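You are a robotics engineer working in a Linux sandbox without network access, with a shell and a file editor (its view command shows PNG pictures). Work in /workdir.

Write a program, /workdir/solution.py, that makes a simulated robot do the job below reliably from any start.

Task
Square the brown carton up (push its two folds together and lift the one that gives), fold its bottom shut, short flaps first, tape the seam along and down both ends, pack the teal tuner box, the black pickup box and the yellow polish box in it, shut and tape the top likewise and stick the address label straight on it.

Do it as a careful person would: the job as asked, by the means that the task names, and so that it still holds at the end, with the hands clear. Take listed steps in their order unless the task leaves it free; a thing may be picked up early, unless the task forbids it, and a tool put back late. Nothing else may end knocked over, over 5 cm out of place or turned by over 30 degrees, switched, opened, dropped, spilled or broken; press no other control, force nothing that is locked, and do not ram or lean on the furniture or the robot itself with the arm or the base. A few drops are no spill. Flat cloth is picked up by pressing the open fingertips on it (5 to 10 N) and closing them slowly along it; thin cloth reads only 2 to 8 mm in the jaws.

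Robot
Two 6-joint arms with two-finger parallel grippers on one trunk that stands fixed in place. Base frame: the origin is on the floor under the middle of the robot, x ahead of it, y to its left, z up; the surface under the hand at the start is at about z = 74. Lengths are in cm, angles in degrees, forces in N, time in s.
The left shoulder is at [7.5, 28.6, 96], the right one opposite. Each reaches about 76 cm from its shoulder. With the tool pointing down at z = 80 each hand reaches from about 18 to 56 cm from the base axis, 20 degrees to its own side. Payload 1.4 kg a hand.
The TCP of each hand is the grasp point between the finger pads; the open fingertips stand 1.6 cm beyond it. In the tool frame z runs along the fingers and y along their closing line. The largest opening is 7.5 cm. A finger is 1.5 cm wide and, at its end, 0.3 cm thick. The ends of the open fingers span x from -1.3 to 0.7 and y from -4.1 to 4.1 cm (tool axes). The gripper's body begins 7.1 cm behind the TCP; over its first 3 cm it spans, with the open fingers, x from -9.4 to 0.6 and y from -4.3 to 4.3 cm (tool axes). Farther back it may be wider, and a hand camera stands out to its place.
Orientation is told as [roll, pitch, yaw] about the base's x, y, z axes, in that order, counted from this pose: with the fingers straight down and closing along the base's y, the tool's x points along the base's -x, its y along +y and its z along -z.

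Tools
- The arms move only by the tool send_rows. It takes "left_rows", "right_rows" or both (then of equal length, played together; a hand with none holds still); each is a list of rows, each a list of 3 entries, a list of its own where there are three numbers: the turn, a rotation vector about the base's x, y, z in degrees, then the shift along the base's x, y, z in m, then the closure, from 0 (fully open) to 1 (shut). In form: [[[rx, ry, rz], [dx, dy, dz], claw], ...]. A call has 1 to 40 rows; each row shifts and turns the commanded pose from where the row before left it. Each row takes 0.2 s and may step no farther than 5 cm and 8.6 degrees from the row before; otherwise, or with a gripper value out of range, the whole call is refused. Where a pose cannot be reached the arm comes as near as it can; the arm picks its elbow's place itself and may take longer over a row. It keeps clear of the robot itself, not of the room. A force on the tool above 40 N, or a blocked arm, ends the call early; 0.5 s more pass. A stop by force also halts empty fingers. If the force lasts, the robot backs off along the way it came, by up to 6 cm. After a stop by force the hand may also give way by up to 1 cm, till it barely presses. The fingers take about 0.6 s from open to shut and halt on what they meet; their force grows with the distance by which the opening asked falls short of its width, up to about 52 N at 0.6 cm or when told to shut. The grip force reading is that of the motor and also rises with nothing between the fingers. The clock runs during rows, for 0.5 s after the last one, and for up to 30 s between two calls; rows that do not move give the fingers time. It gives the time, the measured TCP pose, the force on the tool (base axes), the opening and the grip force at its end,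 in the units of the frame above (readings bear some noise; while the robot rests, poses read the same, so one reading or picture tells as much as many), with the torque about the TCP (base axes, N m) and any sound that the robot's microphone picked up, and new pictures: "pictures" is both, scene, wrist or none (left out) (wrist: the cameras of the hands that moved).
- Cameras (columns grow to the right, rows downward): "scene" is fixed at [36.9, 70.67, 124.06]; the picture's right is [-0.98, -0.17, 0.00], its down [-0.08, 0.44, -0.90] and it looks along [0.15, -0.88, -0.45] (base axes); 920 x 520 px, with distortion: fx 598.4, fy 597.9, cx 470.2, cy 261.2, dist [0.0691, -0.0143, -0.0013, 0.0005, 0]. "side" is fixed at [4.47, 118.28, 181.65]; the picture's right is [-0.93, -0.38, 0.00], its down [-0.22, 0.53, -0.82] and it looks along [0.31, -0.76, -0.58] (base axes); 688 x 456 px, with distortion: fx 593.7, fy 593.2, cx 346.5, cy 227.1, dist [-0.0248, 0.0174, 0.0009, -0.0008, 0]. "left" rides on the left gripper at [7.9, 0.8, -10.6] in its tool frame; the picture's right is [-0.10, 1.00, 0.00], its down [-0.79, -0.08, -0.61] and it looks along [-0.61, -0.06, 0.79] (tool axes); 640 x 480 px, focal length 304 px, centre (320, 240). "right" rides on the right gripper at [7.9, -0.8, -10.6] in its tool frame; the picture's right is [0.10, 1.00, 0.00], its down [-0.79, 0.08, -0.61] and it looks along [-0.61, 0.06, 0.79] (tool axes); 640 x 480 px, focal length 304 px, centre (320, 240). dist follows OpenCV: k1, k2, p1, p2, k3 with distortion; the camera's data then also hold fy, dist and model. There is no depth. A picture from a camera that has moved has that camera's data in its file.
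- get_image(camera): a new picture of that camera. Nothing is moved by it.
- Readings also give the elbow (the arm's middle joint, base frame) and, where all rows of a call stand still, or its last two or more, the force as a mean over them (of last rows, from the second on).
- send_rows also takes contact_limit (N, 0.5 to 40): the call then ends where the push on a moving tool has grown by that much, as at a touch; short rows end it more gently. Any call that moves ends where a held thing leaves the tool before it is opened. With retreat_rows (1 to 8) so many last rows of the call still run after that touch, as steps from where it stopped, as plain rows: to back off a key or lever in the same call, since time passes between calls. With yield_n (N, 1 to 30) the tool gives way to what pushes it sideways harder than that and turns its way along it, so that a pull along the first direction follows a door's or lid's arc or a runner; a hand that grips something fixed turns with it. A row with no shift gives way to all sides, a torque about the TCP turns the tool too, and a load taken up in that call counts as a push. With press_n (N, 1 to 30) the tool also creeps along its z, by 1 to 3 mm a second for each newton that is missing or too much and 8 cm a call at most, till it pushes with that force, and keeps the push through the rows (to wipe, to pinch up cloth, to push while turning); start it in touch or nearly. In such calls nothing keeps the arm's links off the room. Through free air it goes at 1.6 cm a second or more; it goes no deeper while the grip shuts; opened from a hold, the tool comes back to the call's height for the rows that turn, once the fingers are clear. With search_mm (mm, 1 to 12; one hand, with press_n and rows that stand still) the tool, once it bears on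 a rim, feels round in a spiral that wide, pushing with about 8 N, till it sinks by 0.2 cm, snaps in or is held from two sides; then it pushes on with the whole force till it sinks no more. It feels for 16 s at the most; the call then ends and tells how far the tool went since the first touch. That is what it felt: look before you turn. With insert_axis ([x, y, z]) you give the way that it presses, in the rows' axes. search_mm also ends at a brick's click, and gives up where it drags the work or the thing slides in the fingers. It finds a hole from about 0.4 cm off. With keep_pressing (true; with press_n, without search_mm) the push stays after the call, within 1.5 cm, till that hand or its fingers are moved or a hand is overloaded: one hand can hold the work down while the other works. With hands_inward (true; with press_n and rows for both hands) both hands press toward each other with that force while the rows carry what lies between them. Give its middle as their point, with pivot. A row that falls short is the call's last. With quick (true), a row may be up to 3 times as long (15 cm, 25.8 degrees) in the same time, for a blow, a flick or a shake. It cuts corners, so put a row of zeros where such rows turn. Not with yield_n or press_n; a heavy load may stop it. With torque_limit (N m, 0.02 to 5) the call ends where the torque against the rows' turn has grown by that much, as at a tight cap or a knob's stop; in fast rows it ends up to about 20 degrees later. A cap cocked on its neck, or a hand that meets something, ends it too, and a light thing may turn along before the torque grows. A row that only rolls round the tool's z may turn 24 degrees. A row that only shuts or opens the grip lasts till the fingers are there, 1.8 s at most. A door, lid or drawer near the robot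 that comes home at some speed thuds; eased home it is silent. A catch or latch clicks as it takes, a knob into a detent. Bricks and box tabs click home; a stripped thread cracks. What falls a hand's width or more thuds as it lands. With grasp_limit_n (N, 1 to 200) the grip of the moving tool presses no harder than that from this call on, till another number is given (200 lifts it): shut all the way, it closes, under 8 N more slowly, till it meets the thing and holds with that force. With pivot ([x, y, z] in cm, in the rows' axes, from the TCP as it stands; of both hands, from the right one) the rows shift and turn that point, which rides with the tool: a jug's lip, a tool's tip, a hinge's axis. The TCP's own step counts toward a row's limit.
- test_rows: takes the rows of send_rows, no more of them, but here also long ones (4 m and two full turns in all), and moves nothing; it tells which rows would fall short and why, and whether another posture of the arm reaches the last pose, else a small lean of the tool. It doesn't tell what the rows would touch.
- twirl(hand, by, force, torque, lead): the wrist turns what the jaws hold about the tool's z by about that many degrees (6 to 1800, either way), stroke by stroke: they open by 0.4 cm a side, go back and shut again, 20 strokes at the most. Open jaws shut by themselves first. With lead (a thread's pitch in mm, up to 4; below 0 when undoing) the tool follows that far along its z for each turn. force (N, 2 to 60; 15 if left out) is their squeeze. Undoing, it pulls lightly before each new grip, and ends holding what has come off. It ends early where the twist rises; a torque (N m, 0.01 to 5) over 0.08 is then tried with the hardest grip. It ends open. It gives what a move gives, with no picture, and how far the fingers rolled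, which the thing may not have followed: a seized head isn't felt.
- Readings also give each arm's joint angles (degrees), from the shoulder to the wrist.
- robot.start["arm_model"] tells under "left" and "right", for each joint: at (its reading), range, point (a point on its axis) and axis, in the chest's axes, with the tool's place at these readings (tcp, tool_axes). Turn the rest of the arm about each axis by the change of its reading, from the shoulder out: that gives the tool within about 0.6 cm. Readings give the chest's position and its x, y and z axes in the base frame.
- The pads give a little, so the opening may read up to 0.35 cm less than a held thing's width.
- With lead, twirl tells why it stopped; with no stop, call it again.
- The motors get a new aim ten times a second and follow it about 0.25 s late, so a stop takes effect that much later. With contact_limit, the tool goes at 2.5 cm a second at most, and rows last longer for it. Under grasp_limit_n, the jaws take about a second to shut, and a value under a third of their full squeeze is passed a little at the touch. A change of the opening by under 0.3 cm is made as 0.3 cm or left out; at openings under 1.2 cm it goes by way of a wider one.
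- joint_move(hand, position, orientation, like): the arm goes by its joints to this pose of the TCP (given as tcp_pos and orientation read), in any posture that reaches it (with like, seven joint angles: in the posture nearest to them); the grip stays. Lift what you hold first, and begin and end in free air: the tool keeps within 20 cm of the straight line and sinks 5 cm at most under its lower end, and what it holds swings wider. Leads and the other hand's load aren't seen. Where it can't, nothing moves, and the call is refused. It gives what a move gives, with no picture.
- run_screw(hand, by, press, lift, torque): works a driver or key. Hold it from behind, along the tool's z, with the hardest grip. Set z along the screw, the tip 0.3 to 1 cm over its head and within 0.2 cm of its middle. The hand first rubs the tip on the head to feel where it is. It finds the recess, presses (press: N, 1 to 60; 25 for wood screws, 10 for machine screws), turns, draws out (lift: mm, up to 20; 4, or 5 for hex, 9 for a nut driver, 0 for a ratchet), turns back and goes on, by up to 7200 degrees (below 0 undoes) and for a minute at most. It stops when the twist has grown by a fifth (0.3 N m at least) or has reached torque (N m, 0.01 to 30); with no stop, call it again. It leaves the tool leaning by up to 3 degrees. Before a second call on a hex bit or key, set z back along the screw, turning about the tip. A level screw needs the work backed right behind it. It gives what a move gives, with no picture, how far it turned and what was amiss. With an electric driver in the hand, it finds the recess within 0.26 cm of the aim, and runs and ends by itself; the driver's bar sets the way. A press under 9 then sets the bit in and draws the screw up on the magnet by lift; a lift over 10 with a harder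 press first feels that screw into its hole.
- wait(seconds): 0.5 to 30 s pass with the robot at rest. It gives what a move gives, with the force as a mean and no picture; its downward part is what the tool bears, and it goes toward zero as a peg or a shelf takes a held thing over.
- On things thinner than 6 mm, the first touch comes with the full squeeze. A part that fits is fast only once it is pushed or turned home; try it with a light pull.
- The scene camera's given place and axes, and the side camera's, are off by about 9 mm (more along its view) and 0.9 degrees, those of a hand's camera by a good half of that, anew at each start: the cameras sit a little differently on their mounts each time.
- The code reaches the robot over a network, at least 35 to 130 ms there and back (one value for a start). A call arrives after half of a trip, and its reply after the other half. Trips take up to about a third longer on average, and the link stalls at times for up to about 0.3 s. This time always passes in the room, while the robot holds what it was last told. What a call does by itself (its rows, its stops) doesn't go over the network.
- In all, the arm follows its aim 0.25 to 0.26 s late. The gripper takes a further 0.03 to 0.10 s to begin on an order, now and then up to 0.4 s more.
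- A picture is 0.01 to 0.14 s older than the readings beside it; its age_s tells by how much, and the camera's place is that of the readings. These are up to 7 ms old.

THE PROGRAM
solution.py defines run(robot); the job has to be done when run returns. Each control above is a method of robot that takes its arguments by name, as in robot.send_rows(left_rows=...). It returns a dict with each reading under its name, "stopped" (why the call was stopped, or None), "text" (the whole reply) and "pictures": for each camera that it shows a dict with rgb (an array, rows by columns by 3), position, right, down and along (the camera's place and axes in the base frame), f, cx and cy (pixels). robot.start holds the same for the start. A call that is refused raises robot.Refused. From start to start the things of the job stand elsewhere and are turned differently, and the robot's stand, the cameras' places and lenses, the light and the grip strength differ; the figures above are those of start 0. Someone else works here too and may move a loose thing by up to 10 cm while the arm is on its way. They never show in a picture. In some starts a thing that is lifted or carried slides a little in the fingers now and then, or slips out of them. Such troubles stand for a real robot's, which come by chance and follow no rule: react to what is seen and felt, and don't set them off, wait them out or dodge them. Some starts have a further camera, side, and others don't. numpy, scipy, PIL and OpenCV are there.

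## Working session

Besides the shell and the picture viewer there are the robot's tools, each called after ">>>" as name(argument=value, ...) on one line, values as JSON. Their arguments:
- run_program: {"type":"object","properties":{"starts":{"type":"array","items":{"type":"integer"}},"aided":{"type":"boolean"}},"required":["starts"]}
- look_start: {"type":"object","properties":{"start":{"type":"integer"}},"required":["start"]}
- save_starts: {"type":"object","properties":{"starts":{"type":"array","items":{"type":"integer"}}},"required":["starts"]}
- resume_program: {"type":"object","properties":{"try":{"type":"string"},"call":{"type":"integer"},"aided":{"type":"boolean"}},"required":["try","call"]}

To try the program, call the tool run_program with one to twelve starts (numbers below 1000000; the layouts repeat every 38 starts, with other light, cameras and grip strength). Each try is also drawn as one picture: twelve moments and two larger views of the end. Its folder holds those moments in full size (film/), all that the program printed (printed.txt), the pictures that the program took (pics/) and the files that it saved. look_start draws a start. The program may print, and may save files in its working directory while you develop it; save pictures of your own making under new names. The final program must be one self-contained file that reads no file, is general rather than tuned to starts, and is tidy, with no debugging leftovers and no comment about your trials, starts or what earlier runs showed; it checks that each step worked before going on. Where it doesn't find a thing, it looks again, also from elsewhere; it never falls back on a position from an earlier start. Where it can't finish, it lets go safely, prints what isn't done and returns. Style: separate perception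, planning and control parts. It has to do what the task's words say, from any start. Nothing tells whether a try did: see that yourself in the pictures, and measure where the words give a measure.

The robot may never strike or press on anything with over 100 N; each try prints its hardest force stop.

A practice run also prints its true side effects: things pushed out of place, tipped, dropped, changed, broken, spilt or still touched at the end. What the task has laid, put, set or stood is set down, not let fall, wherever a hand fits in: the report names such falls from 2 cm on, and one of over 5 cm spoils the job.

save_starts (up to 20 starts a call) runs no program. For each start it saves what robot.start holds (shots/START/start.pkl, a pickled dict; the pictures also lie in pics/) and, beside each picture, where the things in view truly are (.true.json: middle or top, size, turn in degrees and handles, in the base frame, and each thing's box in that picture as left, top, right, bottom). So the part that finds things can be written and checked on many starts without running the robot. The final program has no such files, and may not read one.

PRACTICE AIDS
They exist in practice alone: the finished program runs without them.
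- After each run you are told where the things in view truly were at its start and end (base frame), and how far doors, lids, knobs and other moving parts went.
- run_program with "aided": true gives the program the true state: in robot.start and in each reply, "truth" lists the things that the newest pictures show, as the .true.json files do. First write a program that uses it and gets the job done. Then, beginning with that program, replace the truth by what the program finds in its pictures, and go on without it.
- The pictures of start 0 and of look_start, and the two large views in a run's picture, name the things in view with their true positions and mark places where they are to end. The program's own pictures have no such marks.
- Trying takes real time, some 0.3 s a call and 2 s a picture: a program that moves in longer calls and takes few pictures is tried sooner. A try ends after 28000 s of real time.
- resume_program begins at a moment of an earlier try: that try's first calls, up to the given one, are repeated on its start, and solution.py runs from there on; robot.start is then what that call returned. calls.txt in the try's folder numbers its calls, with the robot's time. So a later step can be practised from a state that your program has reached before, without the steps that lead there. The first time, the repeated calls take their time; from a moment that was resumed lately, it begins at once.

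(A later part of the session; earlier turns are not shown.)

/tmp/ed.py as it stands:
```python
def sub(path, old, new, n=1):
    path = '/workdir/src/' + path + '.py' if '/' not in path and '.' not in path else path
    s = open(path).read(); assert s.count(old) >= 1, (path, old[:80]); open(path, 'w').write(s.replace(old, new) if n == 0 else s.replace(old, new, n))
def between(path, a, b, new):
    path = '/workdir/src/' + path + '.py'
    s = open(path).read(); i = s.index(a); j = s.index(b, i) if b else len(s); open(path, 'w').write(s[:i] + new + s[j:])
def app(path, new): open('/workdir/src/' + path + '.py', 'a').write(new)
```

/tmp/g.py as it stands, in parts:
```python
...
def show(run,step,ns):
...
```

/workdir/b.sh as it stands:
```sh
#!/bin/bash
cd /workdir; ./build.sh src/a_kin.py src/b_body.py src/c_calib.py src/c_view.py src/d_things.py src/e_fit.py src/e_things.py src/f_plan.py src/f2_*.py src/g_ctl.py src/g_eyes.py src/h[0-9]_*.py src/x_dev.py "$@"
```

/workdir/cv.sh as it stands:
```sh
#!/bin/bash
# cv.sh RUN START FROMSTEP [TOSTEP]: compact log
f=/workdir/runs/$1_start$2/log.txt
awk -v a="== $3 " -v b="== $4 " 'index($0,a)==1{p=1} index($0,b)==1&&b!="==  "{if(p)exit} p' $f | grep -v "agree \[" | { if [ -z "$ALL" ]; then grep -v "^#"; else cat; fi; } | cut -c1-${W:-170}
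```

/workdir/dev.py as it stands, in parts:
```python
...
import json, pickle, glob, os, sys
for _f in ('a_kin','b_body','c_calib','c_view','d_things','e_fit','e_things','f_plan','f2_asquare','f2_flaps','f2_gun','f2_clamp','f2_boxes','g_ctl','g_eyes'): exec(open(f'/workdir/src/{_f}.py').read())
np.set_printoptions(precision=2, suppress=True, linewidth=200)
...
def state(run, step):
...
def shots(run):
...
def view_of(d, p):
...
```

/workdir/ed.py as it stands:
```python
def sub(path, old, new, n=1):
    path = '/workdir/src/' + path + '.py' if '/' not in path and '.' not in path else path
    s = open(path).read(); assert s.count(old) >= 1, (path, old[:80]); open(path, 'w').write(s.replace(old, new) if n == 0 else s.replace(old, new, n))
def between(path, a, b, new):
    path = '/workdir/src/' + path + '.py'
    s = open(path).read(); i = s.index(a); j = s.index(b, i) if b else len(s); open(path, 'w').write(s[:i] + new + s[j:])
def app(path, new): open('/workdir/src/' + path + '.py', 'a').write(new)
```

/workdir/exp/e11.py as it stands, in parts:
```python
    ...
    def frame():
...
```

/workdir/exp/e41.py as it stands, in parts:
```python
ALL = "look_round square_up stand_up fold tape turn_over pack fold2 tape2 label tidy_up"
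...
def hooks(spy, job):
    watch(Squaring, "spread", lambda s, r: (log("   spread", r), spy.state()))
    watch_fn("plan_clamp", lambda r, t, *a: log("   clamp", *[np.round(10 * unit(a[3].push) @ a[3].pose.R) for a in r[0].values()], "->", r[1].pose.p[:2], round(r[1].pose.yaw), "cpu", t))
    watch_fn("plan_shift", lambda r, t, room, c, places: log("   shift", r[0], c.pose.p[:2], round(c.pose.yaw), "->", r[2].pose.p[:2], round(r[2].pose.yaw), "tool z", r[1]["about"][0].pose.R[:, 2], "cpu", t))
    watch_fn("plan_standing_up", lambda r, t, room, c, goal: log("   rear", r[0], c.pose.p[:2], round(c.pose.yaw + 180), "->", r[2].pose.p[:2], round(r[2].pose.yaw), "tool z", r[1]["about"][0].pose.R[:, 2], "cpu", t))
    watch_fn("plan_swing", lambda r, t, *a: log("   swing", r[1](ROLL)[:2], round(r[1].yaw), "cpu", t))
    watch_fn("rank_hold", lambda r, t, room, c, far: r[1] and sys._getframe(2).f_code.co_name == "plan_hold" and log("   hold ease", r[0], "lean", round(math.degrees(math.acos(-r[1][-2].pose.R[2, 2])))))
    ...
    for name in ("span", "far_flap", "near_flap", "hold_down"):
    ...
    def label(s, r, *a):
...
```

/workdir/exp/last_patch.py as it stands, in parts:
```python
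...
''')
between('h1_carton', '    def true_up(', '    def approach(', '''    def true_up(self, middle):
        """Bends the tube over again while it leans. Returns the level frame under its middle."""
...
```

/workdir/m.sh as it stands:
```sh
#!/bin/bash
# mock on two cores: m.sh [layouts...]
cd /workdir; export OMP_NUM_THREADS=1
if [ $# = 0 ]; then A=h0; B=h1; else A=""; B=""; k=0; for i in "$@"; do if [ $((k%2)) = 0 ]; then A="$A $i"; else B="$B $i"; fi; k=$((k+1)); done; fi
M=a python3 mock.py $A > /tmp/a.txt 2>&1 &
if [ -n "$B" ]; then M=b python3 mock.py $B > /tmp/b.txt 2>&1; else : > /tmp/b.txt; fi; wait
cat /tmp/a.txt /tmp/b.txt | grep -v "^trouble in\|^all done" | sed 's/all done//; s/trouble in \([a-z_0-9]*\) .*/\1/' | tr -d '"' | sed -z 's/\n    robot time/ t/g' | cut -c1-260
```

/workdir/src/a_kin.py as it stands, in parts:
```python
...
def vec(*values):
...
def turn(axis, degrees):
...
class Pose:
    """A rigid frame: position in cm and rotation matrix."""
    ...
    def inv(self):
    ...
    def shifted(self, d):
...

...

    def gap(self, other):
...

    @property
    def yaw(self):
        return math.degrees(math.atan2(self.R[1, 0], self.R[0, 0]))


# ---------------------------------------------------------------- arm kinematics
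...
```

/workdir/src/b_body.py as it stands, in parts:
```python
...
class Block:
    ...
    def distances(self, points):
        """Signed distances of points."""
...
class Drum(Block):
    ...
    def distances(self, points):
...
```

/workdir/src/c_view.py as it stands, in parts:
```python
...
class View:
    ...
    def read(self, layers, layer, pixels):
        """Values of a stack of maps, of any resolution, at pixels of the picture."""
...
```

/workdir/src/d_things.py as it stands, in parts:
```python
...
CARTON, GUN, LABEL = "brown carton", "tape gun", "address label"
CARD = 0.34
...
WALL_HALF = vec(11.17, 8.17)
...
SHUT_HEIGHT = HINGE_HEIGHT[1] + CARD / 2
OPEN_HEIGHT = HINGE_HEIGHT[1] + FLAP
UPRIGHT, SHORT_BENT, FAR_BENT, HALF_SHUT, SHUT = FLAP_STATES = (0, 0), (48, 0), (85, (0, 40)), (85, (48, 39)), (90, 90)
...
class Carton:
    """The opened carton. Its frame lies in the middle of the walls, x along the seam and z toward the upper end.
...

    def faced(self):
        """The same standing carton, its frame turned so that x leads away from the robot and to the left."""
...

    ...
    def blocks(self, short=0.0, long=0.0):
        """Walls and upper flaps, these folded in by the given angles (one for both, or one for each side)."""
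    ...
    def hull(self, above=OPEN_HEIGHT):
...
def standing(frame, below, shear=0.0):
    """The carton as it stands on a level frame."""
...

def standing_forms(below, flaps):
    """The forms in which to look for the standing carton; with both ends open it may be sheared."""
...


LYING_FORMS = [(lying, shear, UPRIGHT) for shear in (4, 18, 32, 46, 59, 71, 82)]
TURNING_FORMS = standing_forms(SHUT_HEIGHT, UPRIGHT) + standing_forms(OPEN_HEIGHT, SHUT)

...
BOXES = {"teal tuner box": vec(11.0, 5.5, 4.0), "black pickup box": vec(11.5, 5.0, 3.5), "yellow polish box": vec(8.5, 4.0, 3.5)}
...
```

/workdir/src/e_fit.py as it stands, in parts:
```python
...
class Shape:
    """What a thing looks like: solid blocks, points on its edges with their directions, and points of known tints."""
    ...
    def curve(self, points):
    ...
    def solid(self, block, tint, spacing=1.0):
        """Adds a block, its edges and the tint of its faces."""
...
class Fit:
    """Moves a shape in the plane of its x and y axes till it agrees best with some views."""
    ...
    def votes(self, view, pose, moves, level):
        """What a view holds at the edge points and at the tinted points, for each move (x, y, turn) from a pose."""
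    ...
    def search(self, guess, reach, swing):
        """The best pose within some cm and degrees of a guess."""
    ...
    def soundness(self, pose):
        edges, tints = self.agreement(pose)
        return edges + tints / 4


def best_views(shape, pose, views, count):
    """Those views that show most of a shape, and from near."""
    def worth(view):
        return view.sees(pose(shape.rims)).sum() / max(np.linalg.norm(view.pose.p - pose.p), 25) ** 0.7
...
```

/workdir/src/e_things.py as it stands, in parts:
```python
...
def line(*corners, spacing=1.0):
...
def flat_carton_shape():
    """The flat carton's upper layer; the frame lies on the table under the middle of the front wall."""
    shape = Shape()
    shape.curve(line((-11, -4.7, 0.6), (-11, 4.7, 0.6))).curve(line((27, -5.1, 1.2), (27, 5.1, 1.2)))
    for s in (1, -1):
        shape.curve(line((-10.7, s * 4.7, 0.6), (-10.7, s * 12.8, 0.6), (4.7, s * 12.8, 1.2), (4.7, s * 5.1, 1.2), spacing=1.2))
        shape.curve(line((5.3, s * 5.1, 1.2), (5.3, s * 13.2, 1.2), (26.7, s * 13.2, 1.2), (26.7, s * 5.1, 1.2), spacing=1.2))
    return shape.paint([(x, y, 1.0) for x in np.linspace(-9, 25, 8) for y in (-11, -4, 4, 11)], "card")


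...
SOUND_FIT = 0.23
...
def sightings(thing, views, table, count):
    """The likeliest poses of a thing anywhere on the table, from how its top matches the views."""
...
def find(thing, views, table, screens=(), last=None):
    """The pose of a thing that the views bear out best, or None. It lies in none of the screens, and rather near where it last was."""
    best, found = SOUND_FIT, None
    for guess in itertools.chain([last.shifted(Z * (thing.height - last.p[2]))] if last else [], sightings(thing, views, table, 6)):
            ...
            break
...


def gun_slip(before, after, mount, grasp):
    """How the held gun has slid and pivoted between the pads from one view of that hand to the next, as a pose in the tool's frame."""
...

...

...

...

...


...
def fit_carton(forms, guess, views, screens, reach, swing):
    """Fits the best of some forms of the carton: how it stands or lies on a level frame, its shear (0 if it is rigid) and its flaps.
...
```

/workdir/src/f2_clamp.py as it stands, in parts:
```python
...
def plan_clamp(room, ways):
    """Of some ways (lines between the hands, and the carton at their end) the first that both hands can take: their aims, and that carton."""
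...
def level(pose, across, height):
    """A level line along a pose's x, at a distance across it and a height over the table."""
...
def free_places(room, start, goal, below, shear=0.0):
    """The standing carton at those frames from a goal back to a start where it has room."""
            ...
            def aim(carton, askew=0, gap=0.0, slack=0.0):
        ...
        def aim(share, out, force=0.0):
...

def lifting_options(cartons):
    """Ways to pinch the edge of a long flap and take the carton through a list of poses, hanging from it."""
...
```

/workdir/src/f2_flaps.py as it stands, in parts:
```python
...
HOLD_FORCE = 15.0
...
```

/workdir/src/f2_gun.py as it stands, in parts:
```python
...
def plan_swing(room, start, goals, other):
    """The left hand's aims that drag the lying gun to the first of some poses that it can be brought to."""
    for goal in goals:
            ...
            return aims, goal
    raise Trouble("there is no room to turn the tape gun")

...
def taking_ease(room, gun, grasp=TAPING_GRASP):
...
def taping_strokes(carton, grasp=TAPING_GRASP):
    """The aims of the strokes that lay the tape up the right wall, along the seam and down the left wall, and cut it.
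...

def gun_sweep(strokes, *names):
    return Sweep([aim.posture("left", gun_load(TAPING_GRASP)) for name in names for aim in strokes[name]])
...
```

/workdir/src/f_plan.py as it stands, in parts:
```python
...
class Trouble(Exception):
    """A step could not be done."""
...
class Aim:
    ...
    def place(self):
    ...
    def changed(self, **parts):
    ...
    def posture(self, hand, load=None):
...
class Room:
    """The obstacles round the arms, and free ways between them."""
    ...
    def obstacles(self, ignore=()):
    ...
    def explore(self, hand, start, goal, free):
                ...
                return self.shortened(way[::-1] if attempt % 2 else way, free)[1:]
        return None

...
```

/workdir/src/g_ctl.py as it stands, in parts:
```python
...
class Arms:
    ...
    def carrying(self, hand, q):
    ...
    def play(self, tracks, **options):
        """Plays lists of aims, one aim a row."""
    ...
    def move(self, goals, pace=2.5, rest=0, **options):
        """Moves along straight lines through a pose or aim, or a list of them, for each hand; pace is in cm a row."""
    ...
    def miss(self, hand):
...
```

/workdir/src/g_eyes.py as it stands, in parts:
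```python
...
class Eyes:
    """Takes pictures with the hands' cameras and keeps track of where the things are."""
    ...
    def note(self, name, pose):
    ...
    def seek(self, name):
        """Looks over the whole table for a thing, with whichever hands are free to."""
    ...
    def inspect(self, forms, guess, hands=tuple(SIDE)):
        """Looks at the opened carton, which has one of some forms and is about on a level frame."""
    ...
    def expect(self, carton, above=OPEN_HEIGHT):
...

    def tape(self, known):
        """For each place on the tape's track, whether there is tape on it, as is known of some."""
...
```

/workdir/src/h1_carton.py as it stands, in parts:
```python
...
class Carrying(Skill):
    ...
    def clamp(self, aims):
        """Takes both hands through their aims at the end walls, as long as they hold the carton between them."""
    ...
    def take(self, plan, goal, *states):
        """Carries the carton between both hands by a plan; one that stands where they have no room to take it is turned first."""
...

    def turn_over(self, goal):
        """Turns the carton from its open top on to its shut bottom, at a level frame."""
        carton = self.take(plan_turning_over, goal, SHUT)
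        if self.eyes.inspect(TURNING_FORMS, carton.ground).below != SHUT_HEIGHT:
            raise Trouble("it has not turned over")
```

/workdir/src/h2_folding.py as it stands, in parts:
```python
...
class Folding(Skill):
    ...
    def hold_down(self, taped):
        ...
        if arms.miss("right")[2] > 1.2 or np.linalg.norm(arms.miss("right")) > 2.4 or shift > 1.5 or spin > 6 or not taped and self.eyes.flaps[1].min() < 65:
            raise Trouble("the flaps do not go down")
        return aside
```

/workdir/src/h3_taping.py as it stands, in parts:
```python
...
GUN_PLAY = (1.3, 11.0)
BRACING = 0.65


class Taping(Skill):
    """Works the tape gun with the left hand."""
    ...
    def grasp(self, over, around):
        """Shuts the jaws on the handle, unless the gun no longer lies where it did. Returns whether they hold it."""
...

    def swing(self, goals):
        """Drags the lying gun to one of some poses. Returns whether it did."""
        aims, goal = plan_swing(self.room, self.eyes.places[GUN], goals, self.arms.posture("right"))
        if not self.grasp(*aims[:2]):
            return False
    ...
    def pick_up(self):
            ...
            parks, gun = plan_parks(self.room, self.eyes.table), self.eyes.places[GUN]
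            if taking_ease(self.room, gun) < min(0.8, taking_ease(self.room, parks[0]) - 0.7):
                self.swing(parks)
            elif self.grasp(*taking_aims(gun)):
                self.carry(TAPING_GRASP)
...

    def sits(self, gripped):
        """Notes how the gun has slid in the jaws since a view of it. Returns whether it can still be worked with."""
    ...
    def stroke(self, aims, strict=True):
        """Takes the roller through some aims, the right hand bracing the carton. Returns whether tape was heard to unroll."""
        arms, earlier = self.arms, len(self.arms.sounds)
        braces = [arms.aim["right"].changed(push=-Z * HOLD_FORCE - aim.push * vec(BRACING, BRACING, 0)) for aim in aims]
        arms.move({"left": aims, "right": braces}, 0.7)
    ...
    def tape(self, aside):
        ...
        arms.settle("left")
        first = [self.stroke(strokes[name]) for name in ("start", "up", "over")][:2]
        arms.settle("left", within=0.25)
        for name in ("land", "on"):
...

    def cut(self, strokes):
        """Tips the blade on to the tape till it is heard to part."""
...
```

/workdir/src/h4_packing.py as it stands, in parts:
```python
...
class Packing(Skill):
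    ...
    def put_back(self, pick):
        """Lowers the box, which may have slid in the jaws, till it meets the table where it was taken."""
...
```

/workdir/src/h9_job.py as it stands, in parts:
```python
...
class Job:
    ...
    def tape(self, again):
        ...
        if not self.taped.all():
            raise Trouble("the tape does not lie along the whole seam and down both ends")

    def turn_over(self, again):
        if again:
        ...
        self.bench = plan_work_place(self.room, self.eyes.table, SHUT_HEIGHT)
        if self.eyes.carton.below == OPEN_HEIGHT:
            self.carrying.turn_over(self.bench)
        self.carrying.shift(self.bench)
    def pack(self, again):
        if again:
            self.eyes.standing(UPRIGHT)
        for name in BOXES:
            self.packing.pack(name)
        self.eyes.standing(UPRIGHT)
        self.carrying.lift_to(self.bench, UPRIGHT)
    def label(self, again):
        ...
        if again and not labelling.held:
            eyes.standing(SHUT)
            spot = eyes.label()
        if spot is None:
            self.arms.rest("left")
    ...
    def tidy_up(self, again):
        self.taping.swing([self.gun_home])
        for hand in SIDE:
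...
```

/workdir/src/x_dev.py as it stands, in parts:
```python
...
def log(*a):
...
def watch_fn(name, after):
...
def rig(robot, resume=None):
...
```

View /workdir/pics/m.png

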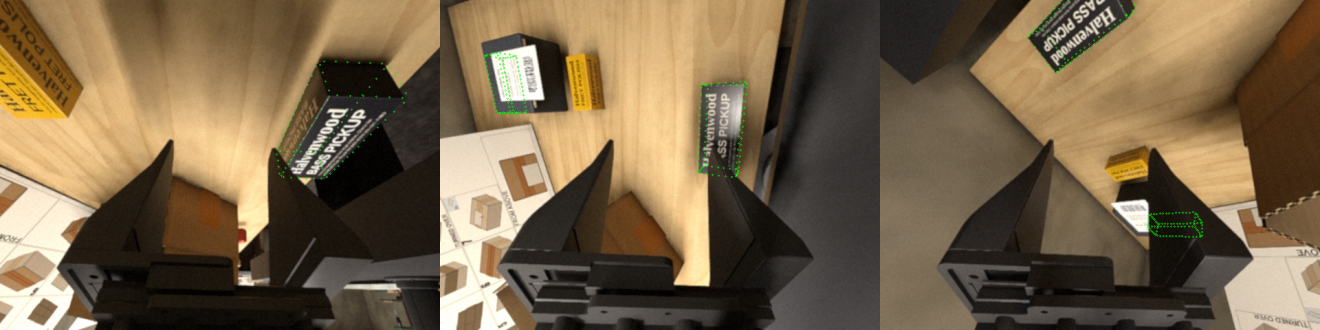

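```bash
cd /workdir; mkdir -p bak; cp -r src bak/src098; cat > /tmp/p.py <<'E'
from ed import *
sub('e_things','''    shape = Shape()
    for block in carton.blocks(short, long):
        shape.solid(block, None, 1.5)
    return shape
''','''    """The edges of walls and flaps. A shut seam counts as one edge, since tape may hide it."""
    shape = Shape()
    for block in carton.blocks(short, long):
        shape.solid(block, None, 1.5)
    if np.min(long) > 80:
        keep = (np.abs(carton.pose.inv()(shape.rims)[:, 1]) > 1.0) | (np.abs(shape.runs @ carton.pose.R[:, 0]) < 1.0)
        shape.rims, shape.runs = shape.rims[keep], shape.runs[keep]
        shape.curve(carton.pose(line((-10.8, 0, SHUT_HEIGHT), (10.8, 0, SHUT_HEIGHT), spacing=1.5)))
    return shape
''')
between('e_things','    best, found = SOUND_FIT, None','def gun_slip','''    best, found = 0.07, None
    for guess in itertools.chain([last.shifted(Z * (thing.height - last.p[2]))] if last else [], sightings(thing, views, table, 6)):
        fit = Fit(thing.shape, best_views(thing.shape, guess, views, 6), screens)
        pose = fit.search(guess, 1, 8)
        soundness, seen = fit.soundness(pose), fit.seen(pose)
        worth = soundness * seen / (seen + 60) - 0.1 * bool(last and last.gap(pose)[0] > 13)
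        if soundness > SOUND_FIT and worth > best and all(screen.distances(pose.p) > 0.5 for screen in screens):
            best, found = worth, pose
        if best > 1.4 * SOUND_FIT:
            break
    return found


''')
sub('e_fit','''        return edges + tints / 4
''','''        return edges + tints / 4

    def seen(self, pose):
        """How many of the edge points the views show."""
        return sum(np.count_nonzero(self.votes(view, pose, np.zeros((1, 3)), 0)[0]) for view in self.views)
''')
sub('d_things','''def standing_forms(''','''def toppled(frame, side, shear=0.0):
    """The carton with its bottom shut, as it lies on a long wall if it falls back to one side when it is set on a level frame."""
    return Carton(frame @ Pose((0, -6.1 * side, WALL_HALF[1] + CARD / 2), turn(X, -90 * side)), shear, SHUT_HEIGHT)


def standing_forms(''')
sub('d_things','''TURNING_FORMS = standing_forms(SHUT_HEIGHT, UPRIGHT) + standing_forms(OPEN_HEIGHT, SHUT)''',
'''TURNING_FORMS = (standing_forms(SHUT_HEIGHT, UPRIGHT) + standing_forms(OPEN_HEIGHT, SHUT)
                 + [(functools.partial(toppled, side=side), 0, UPRIGHT) for side in (1, -1)])''')
sub('f2_clamp','''def lifting_options(''','''def plan_righting(room, carton, goal):
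    """The carton that lies on a long wall is taken near its open top, swings upright as it is lifted, and is set down."""
    taken, side = carton.pose @ Pose(Z * 4.1), np.sign(carton.pose.R[:, 2] @ goal.R[:, 1])
    ends = free_places(room, level(taken, 0, 0), goal, SHUT_HEIGHT)
    return plan_clamp(room, [([level(taken, 0, height) for height in (7.5, 10.5, 13.5)]
                              + [level(end.pose, 0.8 * side, height) for height in (13.5, 11.5, 9.3)], end) for end in ends])


def lifting_options(''')
between('h1_carton','    def turn_over(self, goal):',None,'''    def turn_over(self, goal):
        """Turns the carton from its open top, or from its side, on to its shut bottom, at a level frame."""
        eyes = self.eyes
        if eyes.carton.stands:
            self.take(plan_turning_over, goal, SHUT)
        else:
            aims, carton = plan_righting(self.room, eyes.carton, goal)
            self.clamp(aims)
            eyes.expect(carton)
        if not eyes.inspect(TURNING_FORMS, eyes.carton.ground).upright:
            raise Trouble("it has not turned over")
''')
sub('d_things','''    def faced(self):''','''    @property
    def upright(self):
        return self.stands and self.below == SHUT_HEIGHT

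    def faced(self):''')
sub('h9_job','''        if self.eyes.carton.below == OPEN_HEIGHT:
            self.carrying.turn_over''','''        if not self.eyes.carton.upright:
            self.carrying.turn_over''')
sub('h9_job','''            self.eyes.standing(UPRIGHT)
        for name in BOXES:''','''            self.eyes.standing(UPRIGHT)
            for name in [name for name in BOXES if name in self.eyes.places][:1]:
                self.eyes.note(name, self.eyes.seek(name))
        for name in BOXES:''')
sub('h3_taping','''        first = [self.stroke(strokes[name]) for name in ("start", "up", "over")][:2]
''','''        first = [self.stroke(strokes[name]) for name in ("start", "up")]
        strokes = taping_strokes(self.follow(), self.held)
        self.stroke(strokes["over"])
''')
sub('h3_taping','''    def cut(self, strokes):''','''    def follow(self):
        """Notes how far the carton has slid away from the roller that presses on its right wall, and returns it."""
        carton = self.eyes.carton
        slid = max(0.0, self.arms.miss("left") @ carton.pose.R[:, 0] - ROLLER_GIVE)
        return self.eyes.expect(Carton(carton.pose @ Pose(X * slid), 0, carton.below), SHUT_HEIGHT)

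    def cut(self, strokes):''')
sub('h3_taping','''BRACING = 0.65
''','''BRACING = 0.65
ROLLER_GIVE = 1.0
''')
sub('h3_taping','''push=-Z * HOLD_FORCE - aim.push * vec(BRACING, BRACING, 0))''','''push=-Z * (HOLD_FORCE + np.linalg.norm(aim.push[:2]) / 2) - aim.push * vec(BRACING, BRACING, 0))
                 ''')
E
python3 /tmp/p.py; grep -n "braces = " -A2 src/h3_taping.py; cat > /tmp/q.py <<'E'
exec(open('/workdir/dev.py').read())
import time
run='098_start85'; S=shots(run); st=state(run,'turn_over')
room=Room(); room.blocks=st['room']['blocks']; goal=Pose((43.5,-1,74),turn(Z,38))
for ns in ((239,241),):
    V=[view_of(d,p) for d,p in S if d['n'] in ns]; t=time.time()
    fr,c,fl,ag=fit_carton(TURNING_FORMS,goal,V,room.obstacles(("table","surroundings",CARTON)),3,10); print(c.pose.p,c.pose.yaw,c.pose.R[:,2],fl.ravel(),ag,time.time()-t)
room.blocks[CARTON]=[c.hull()]
aims,end=plan_righting(room,c,goal); print(end.pose.p,[a.place.round(1).tolist() for a in aims['left']])
# the forms must not mislead when the turn has worked
for run in [f.split('/')[3] for f in sorted(glob.glob('/workdir/runs/098_start*/pack.pkl'))]:
    st=state(run,'pack'); V=[view_of(d,p) for d,p in shots(run) if d['n']<=st['n']][-2:]; c0=st['eyes']['carton']
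    fr,c,fl,ag=fit_carton(TURNING_FORMS,c0.ground,V,[],3,10); print(run,c.upright,round(ag,2),end='; ')
E
python3 /tmp/q.py
```

```text
105:        braces = [arms.aim["right"].changed(push=-Z * (HOLD_FORCE + np.linalg.norm(aim.push[:2]) / 2) - aim.push * vec(BRACING, BRACING, 0))
106-                  for aim in aims]
107-        arms.move({"left": aims, "right": braces}, 0.7)
[46.9 -5.7 82.3] 35.44826209307443 [-0.6  0.8  0. ] [0. 0. 3. 0.] 0.16624649859943977 1.2361135482788086
[43.5 -1.  79.3] [[55.6, 5.5, 81.5], [54.3, 4.6, 81.5], [53.7, 4.2, 81.5], [53.8, 4.2, 81.5], [53.8, 4.2, 84.5], [53.8, 4.2, 87.5], [51.9, 6.6, 87.5], [51.9, 6.6, 85.5], [51.9, 6.6, 83.3], [51.9, 6.6, 83.3], [53.7, 8.0, 83.3]]
098_start113 True 0.2; 098_start131 True 0.21; 098_start135 True 0.23; 098_start142 True 0.2; 098_start148 True 0.19; 098_start77 True 0.22; 098_start79 True 0.16; 098_start84 True 0.18; 
```

```bash
cd /workdir; sed -i 's/^                  for aim in aims\]$/                  for aim in aims]/' src/h3_taping.py; for f in runs/098_start*/log.txt; do echo "-- $f"; awk '/^==/{s=$2} /MISHAP|force|left the tool|held thing|would meet|out of reach/{print s": "substr($0,1,200)}' $f | head -5; done; ALL=1 W=150 ./cv.sh 098 135 tape turn_over | grep -v note | sed -n '/heard: rip/,/MISHAP/p' | head -32
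```

```text
-- runs/098_start113/log.txt
-- runs/098_start131/log.txt
-- runs/098_start135/log.txt
tape: !  MISHAP the roller has left its track ['tape:3013', 'tape:2733', 'g:3129', 'stroke:2711']
tape: #211 t390 l [34.5 16.4 84.7] F5 g2.18 w 89.1 stopped in row 29 (left hand): the force on the tool passed its limit at 45 N (the readings are from after the stop); the commanded pose is now the measure
tape2: !  MISHAP the tape does not lie along the whole seam and down both ends ['tape:3017']
tape2: !  MISHAP there is no room to turn the tape gun ['tape:3013', 'tape:2718', 'bring:2673', 'pick_up:2655', 'swing:2641', 'g:3136', 'plan_swing:1799']
tape2: !  MISHAP there is no room to turn the tape gun ['tape:3013', 'tape:2718', 'bring:2673', 'pick_up:2655', 'swing:2641', 'g:3136', 'plan_swing:1799']
-- runs/098_start142/log.txt
pack: !  MISHAP the hand has no room to take the black pickup box ['pack:3031', 'pack:2773']
pack: !  MISHAP the hand has no room to take the black pickup box ['pack:3031', 'pack:2773']
pack: !  MISHAP the hand has no room to take the black pickup box ['pack:3031', 'pack:2773']
-- runs/098_start148/log.txt
-- runs/098_start77/log.txt
square_up: #75 t131 r [42.1 -1.7 87. ] F6 g7.45 w 135.0 stopped in row 12 (right hand): the force on the tool passed its limit at 41 N (the readings are from after the stop); the commanded pose is now the measur
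-- runs/098_start79/log.txt
-- runs/098_start84/log.txt
-- runs/098_start85/log.txt
tape: !  MISHAP the roller has left its track ['tape:3013', 'tape:2728', 'g:3129', 'stroke:2711']
turn_over: !  MISHAP the carton is not as it should be ['turn_over:3024', 'turn_over:2507', 'inspect:2248']
turn_over: !  MISHAP the carton is not as it should be ['turn_over:3021', 'inspect:2248']
turn_over: !  MISHAP the carton is not as it should be ['turn_over:3021', 'inspect:2248']
-- runs/098_start94/log.txt
tape: !  MISHAP the roller has left its track ['tape:3013', 'tape:2728', 'g:3129', 'stroke:2711']
tape: !  MISHAP the roller has left its track ['tape:3013', 'tape:2728', 'g:3129', 'stroke:2711']
tape: !  MISHAP the roller has left its track ['tape:3013', 'tape:2728', 'g:3129', 'stroke:2711']
#194 t346 l [ 28.6  -6.2 113.8] F7 g2.18 r [42.1  4.1 92.6] F13 g4.3 w 89.1  heard: rip
   stroke miss [-0.  -0.5  0.5] R [-0. -0.  0.] felt [-0.1  2.7 -6.9]
#195 t347 l [ 31.5  -5.1 113.8] F3 g2.18 r [42.1  4.1 92.6] F14 g4.3 w 89.1  heard: rip
   stroke miss [-0.5 -0.6  0.5] R [-0. -0.  0.] felt [ 0.6  1.4 -9.1]
#196 t354 r [39.9 -4.9 92.1] F15 g0.0 w 89.1 
#197 t359 l [ 45.3   2.7 113. ] F4 g2.18 r [39.8 -4.7 92.1] F14 g0.0 w 89.1  heard: rip, rip, rip
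#198 t365 l [ 58.2  12.  109.7] F6 g2.18 r [39.8 -4.7 92.1] F13 g0.0 w 89.1  heard: rip, rip, rip
   stroke miss [ 0.7 -0.9  0.1] R [-0.1 -0.6 -0.1] felt [ 0.5  2.5 -8.5]
#199 t368 l [ 62.2  15.  106.3] F2 g2.18 r [39.7 -4.7 92.1] F14 g0.0 w 89.1 
   stroke miss [ 1.1 -0.8 -0.1] R [-0.1 -0.5 -0.1] felt [-0.7  1.   0. ]
#200 t369 l [ 62.1  15.1 105.8] F6 g2.18 w 89.1 
#201 t370 l [ 62.1  15.2 105.7] F5 g2.18 w 89.1 
#202 t370 l [ 62.   15.4 105.8] F8 g2.18 w 89.1 
#203 t372 l [ 59.8  14.2 105.9] F9 g2.21 r [39.5 -4.6 92.1] F13 g0.0 w 89.1  heard: rip
   stroke miss [-1.2  1.   0.5] R [-0.4 -0.3 -0.1] felt [-6.8 -2.2  1. ]
#204 t374 l [ 58.5  13.7 102.3] F5 g2.18 r [40.1 -4.6 92. ] F12 g0.0 w 89.1 
!  MISHAP the roller has left its track ['tape:3013', 'tape:2733', 'g:3129', 'stroke:2711']
#271 t501 l [ 28.4  -6.6 111.6] F9 g2.19 r [42.9  5.3 92.5] F16 g4.17 w 89.1  heard: rip, rip
   stroke miss [ 1.7  0.3 -0.3] R [-0.3  0.2  0. ] felt [5.7 4.  3.1]
#272 t505 l [ 30.3  -5.4 115.6] F5 g2.18 r [43.4  5.4 92.6] F13 g4.17 w 89.1 
   stroke miss [ 0.1 -0.3  0.3] R [ 0.1 -0.  -0. ] felt [-0.2  3.6  1.7]
#273 t505 l [ 30.2  -5.4 115.2] F7 g2.18 w 89.1 
#274 t507 l [ 30.1  -5.7 114.2] F8 g2.18 r [43.4  5.4 92.6] F13 g4.17 w 89.1  heard: rip
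   stroke miss [-0.2 -0.8  0.6] R [ 0.1 -0.  -0. ] felt [-0.   6.4 -4.7]
#275 t508 l [ 32.9  -4.2 114.1] F4 g2.18 r [43.4  5.4 92.6] F14 g4.17 w 89.1  heard: rip
   stroke miss [-0.4 -0.6  0.6] R [ 0.1 -0.  -0. ] felt [ 0.4  2.6 -8.1]
#276 t516 r [43.4 -1.5 92.1] F16 g0.0 w 89.1 
#277 t521 l [ 46.2   3.9 113.3] F5 g2.18 r [43.4 -1.4 92.1] F14 g0.0 w 89.1  heard: rip, rip, rip, rip
#278 t526 l [ 58.7  13.7 110.2] F5 g2.18 r [43.4 -1.4 92.1] F15 g0.0 w 89.1  heard: rip, rip, rip
   stroke miss [ 0.5 -0.5  0.4] R [-0.2 -0.4 -0.1] felt [ 0.7  1.1 -7.2]
#279 t530 l [ 62.8  17.  106.5] F2 g2.18 r [43.3 -1.5 92.1] F15 g0.0 w 89.1 
   stroke miss [ 0.7 -0.6 -0.1] R [-0.3 -0.4 -0.1] felt [0.9 1.8 2.1]
```

```bash
cd /workdir; cat > /tmp/p.py <<'E'
from ed import *
between('h3_taping','        braces = [','        arms.move({"left": aims, "right": braces}','''        braces = [arms.aim["right"].changed(push=bracing(aim.push)) for aim in aims]
''')
sub('h3_taping','BRACING = 0.65\n','')
sub('f2_gun','def gun_sweep(','''def bracing(push):
    """The push of the hand on the flaps that keeps the carton in place against the roller's."""
    return -Z * (HOLD_FORCE + 0.6 * np.linalg.norm(push[:2])) - push * vec(0.65, 0.65, 0)


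def gun_sweep(''')
sub('f2_gun','''    """The left hand's aims that drag the lying gun to the first of some poses that it can be brought to."""''',
 '''    """The left hand's aims that drag the lying gun to the first of some poses that it can be brought to, and that pose; or None."""''')
sub('f2_gun','''    raise Trouble("there is no room to turn the tape gun")''','''    return None''')
between('h3_taping','    def swing(self, goals):','        if not self.grasp(*aims[:2])','''    def swing(self, aims, goal):
        """Drags the lying gun to a pose. Returns whether it did."""
''')
between('h3_taping','            if taking_ease(self.room, gun) < min','            elif self.grasp(*taking_aims','''            ease = taking_ease(self.room, gun)
            plan = ease < min(0.8, taking_ease(self.room, parks[0]) - 0.7) and plan_swing(self.room, gun, parks, self.arms.posture("right"))
            if plan:
                self.swing(*plan)
            elif ease < -0.6:
                raise Trouble("there is no room to take the tape gun")
''')
sub('h3_taping','''    def sits(self, gripped):''','''    def put_back(self, home):
        """Drags the gun back to where it lay at first, or as near to that as there is room for."""
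        for _ in range(4):
            gun = self.eyes.places[GUN]
            if np.less(gun.gap(home), (2.5, 12)).all():
                return
            goals = [home @ Pose((x, y, 0)) for x, y in ((0, 0), (0, 1.5), (-1.5, 0), (1.5, 0), (0, -1.5))]
            plan = plan_swing(self.room, gun, goals, self.arms.posture("right"))
            if plan:
                self.swing(*plan)
        raise Trouble("there is no room for it")

    def sits(self, gripped):''')
sub('h9_job','''        self.taping.swing([self.gun_home])''','''        self.taping.put_back(self.gun_home)''')
sub('g_eyes','''    def tape(self, known):''','''    def shut(self):
        """Notes that the flaps are down; under tape, pictures hardly show that."""
        self.flaps = np.full((2, 2), 90.0)
        self.expect(self.carton, SHUT_HEIGHT)

    def tape(self, known):''')
sub('h2_folding','''            raise Trouble("the flaps do not go down")
''','''            raise Trouble("the flaps do not go down")
        self.eyes.shut()
''')
sub('h9_job','''down both ends")
''','''down both ends")
        self.eyes.shut()
''')
sub('h9_job','''            eyes.standing(SHUT)
            spot = eyes.label()''','''            eyes.standing(SHUT)
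            eyes.shut()
            spot = eyes.label()''')
sub('x_dev','XXXX','XXXX',0) if 0 else None
E
python3 /tmp/p.py; sed -i 's/watch_fn("plan_swing", lambda r, t, \*a: log/watch_fn("plan_swing", lambda r, t, *a: r and log/' exp/e41.py; cat exp/all.py; cat src/f_plan.py | sed -n '1,219p'
```

```text
def run(robot):
    spy, job = rig(robot); hooks(spy, job); play(spy, job, ALL)


# ---------------------------------------------------------------- planning: room for the arms

JOINT_STIFFNESS = vec(330, 380, 400, 18, 11.5, 11.5)
JOINT_GIVE = np.degrees(1 / JOINT_STIFFNESS) + GEAR_GIVE
BODY = [Block(Pose((-1, 0, 86)), (37.6, 120, 8.4)), Block(Pose((0, 0, 100)), (12, 12, 120))]
WAY_LOW, WAY_HIGH = vec(-90, -50, 30, -85, 6, -114), vec(130, 114, 171, 85, 174, 114)


class Trouble(Exception):
    """A step could not be done."""


class Halted(Trouble):
    """An arm was stopped, or lost what it held."""


class Aim:
    """Where a tool is to be, with what force one of its points is to push there, and how wide its jaws stand."""

    def __init__(self, pose, push=(0, 0, 0), point=FINGERTIP, gap=None):
        self.pose, self.push, self.point, self.gap = pose, np.array(push, float), np.array(point, float), gap

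    @classmethod
    def at(cls, place, axes, point=FINGERTIP, push=(0, 0, 0), gap=None):
        return cls(Pose(place - axes @ point, axes), push, point, gap)

    @property
    def place(self):
        return self.pose(self.point)

    def changed(self, **parts):
        return Aim(**{**vars(self), **parts})

    def away(self, shift):
        """The same aim, shifted and pushing on nothing."""
        return self.changed(pose=self.pose.shifted(shift), push=(0, 0, 0))

    def closed_on_point(self, gap):
        """The same aim with the jaws narrower, the finger that has its point staying in place."""
        return Aim.at(self.place, self.pose.R, self.point - Y * np.sign(self.point[1]) * (self.gap - gap) / 2, self.push, gap)

    def toward(self, other, s):
        def between(a, b):
            return a + s * (b - a)

        gap = other.gap if self.gap is None or other.gap is None else between(self.gap, other.gap)
        return Aim.at(between(self.place, other.place), self.pose.toward(other.pose, s).R, between(self.point, other.point),
                      between(self.push, other.push), gap)

    def posture(self, hand, load=None):
        return Posture(hand, inverse(hand, self.pose), self.gap or 0.0, load)

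    def margin(self, hand):
        """Degrees by which the joints stay inside their ranges, also with what they have to be commanded on for the push."""
        margin = joint_margin(hand, self.pose)
        if margin < 0 or not self.push.any():
            return margin
        q = inverse(hand, self.pose)
        q = q + joint_torques(hand, q, self.push, self.place) * JOINT_GIVE
        return min(margin, (q - JOINT_LOW).min() + 3, (JOINT_HIGH - q).min() + 3)


def mirrored(hand, x, y, z, roll, pitch, yaw, gap=None):
    """An aim that is given for the right hand, for either hand."""
    s = -SIDE[hand]
    return Aim(Pose((x, s * y, z), from_rpy((s * roll, pitch, s * yaw))), gap=gap)


REST = {hand: mirrored(hand, 30, -32, 104, 0, -20, 0) for hand in SIDE}


class Room:
    """The obstacles round the arms, and free ways between them."""

    def __init__(self):
        self.blocks = {"table": [Block(Pose((60, 0, TABLE_Z - 20)), (200, 200, 40))]}
        self.things, self.random = dict(THINGS), np.random.default_rng(0)

    def put(self, name, pose):
        self.blocks[name] = [block.on(pose) for block in self.things[name].blocks]

    def size(self, name):
        """Length, width and height of a box as it lies."""
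        return self.things[name].blocks[0].size

    def tipped(self, name):
        """A box that has rolled on to its next face."""
        return box_thing(name, self.size(name)[[0, 2, 1]])

    def having(self, name, blocks):
        """Another room, in which one thing takes up other blocks."""
        room = Room()
        room.things, room.blocks = self.things, {**self.blocks, name: blocks}
        return room

    def bound(self, table, leaflet, gun):
        """Notes the wall at the table's right end, the instruction board, and the other work that lies beyond the tape gun."""
        near, right, _ = table.corners()[0]
        beyond = Pose((near + 33, gun.p[1] + 59, TABLE_Z))
        self.blocks["surroundings"] = [Block(Pose((50, right - 21, 100)), (200, 40, 200)), Block(beyond, (66, 100, 8)),
                                       Block(leaflet @ LEAFLET.pose @ Pose(X * 3), LEAFLET.size + X * 6),
                                       Block(beyond @ LEAFLET.pose @ Pose(X * 3), (6, 100, 30))]

    def obstacles(self, ignore=()):
        return [block for name, blocks in self.blocks.items() if name not in ignore for block in blocks]

    def space(self, points, ignore=()):
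        """Least distance of some points from what stands on and about the table."""
        return float(min(block.distances(points).min() for block in self.obstacles(("table", *ignore)) + BODY))

    def gaps(self, posture, ignore=(), touched=()):
        """The distances of an arm from the obstacles and from itself. Fingertips may meet touched blocks."""
        points, radii = posture.outline[:, :3], posture.outline[:, 3]
        gaps = [(block.distances(points) - radii).min() for block in self.obstacles(ignore)]
        body = min((block.distances(points) - radii).min() for block in BODY)
        for block in touched:
            distances = block.distances(points) - radii
            distances[:len(FINGER_TAPER)] = np.where(FINGER_TAPER > 10, 10, distances[:len(FINGER_TAPER)] * FINGER_TAPER)
            gaps.append(distances.min())
        return gaps + [min(body + 1.0, 8 * body + 1.0), ball_gap(posture.front, posture.upper_arm) - 1.5]

    def clearance(self, posture, other=None, ignore=(), touched=()):
        return float(min(self.gaps(posture, ignore, touched) + ([] if other is None else [ball_gap(posture.bulk, other.bulk)])))

    def ease(self, hand, aim, other=None, load=None, ignore=(), touched=()):
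        """How well an arm takes an aim: its clearance in cm, or less where a joint nears its end."""
        reach = aim.margin(hand) / 5
        if reach < 0.6:
            return reach - 5
        room = self.clearance(aim.posture(hand, load), other, ignore, touched)
        return min(reach, room, 3.0) + 0.05 * min(reach, 7.0) + 0.05 * min(room, 6.0)

    def rank(self, hand, options, others=None, load=None, ignore=(), touched=None, least=0.8, enough=4.0):
        """Of options (penalty, aims in a list or in named stages) the one that the arm takes with most ease: that ease and its aims."""
        best, chosen = -math.inf, (-math.inf, None)
        for penalty, stages in options:
            worst, aims = enough, sum(stages.values(), []) if isinstance(stages, dict) else stages
            for k in sorted(range(len(aims)), key=lambda k: -abs(2 * k - len(aims))):
                if worst - penalty <= best or worst < least:
                    break
                other = others[k] if isinstance(others, list) else others
                worst = min(worst, self.ease(hand, aims[k], other, load, ignore, touched[k] if touched else ()))
            if worst - penalty > best and worst >= least:
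                best, chosen = worst - penalty, (worst, stages)
        return chosen

    def choose(self, hand, options, *others, **conditions):
        aims = self.rank(hand, options, *others, **conditions)[1]
        if aims is None:
            raise Trouble(f"the {hand} hand has no room to work")
        return aims

    def route(self, hand, start, goal, gap, other, load=None, ignore=()):
        """Joint angles of the corners of a free way from start to goal; it keeps a margin, less so near its ends,
        and a wider one from the other arm."""
        def room_at(q):
            posture = Posture(hand, q, gap, load)
            return vec(*self.gaps(posture, ignore), ball_gap(posture.bulk, other.bulk) * 0.45)

        def free(a, b, margin):
            count = int(np.abs(b - a).max() / 3) + 1
            for k in sorted(range(1, count + 1), key=lambda k: -(k & -k)):
                q = a + (b - a) * k / count
                if (room_at(q) < np.minimum(margin, np.minimum(*(have + margin / 30 * np.abs(q - end).max() for end, have in ends)))).any():
                    return False
            return True

        ends = [(q, room_at(q)) for q in (start, goal)]
        for _, have in ends:
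            have[:-1] = np.minimum(have[:-1], max(have[:-1].min(), 0.4))
            have -= 0.2
        for margin in (2.5, 1.4, 0.6):
            way = self.explore(hand, start, goal, functools.partial(free, margin=margin))
            if way:
                return way
        raise Trouble(f"no free way for the {hand} arm")

    def explore(self, hand, start, goal, free):
        """Grows a tree of free steps from each end till they meet."""
        if free(start, goal):
            return [goal]
        trees = [[(start, None)], [(goal, None)]]
        for attempt in range(1000):
            tree, facing = trees[attempt % 2], trees[1 - attempt % 2]
            if attempt % 4 < 2:
                node = tree[self.random.integers(len(tree))]
                target = inverse(hand, forward(hand, node[0]).shifted(self.random.normal((0, 0, 5), 4)))
            else:
                target = start + (goal - start) * self.random.random() + self.random.normal(size=6) * (15 + attempt / 20)
                node = min(tree, key=lambda item: np.linalg.norm(item[0] - target))
                target = node[0] + (target - node[0]) * self.random.choice((0.3, 1.0))
            if (np.clip(target, WAY_LOW, WAY_HIGH) != target).any() or not free(node[0], target):
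                continue
            tree.append((target, node))
            nearest = min(facing, key=lambda item: np.linalg.norm(item[0] - target))
            if free(target, nearest[0]):
                way = self.branch(tree[-1])[::-1] + self.branch(nearest)
                return self.shortened(way[::-1] if attempt % 2 else way, free)[1:]
        return None

    @staticmethod
    def branch(node):
        return [node[0]] + (Room.branch(node[1]) if node[1] else [])

    @staticmethod
    def shortened(way, free):
        for _ in range(5):
            k = 1
            while k < len(way) - 1:
                nearer = (2 * way[k] + way[k - 1] + way[k + 1]) / 4
                if free(way[k - 1], way[k + 1]):
                    del way[k]
                    continue
                if free(way[k - 1], nearer) and free(nearer, way[k + 1]):
                    way[k] = nearer
                k += 1
        return way
```

```bash
cd /workdir; ./b.sh exp/e41.py exp/all.py; SHEAR=5 WHY=1 ./m.sh 18 21 2>&1 | tail -8 | cut -c1-200; cat > exp/e48.py <<'E'
def run(robot):
    global ROLLING, LANDING
    spy, job = rig(robot); hooks(spy, job)
    if int(abs(robot.start["left_tcp_pos"][0]) * 100 + abs(robot.start["right_tcp_pos"][1]) * 100) % 4 == 0:
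        log("   SABOTAGE"); good = ROLLING, LANDING
        ROLLING = ((2, 9.1, 0), (0.5, 11.5, 25), (-1.5, 13.2, 50), (-3.5, 13.5, 60)); LANDING = ((-5, 12.5, 75), (-6.5, 10.5, 90), (-2, 10.2, 90))
        def mend(r, t, *a):
            global ROLLING, LANDING
            ROLLING, LANDING = good
        watch_fn("plan_turning_over", mend)
    play(spy, job, ALL)
E
./b.sh exp/e41.py exp/e48.py
```

```text
18  t 678 cpu 55 []
21  t 688 cpu 49 []
```

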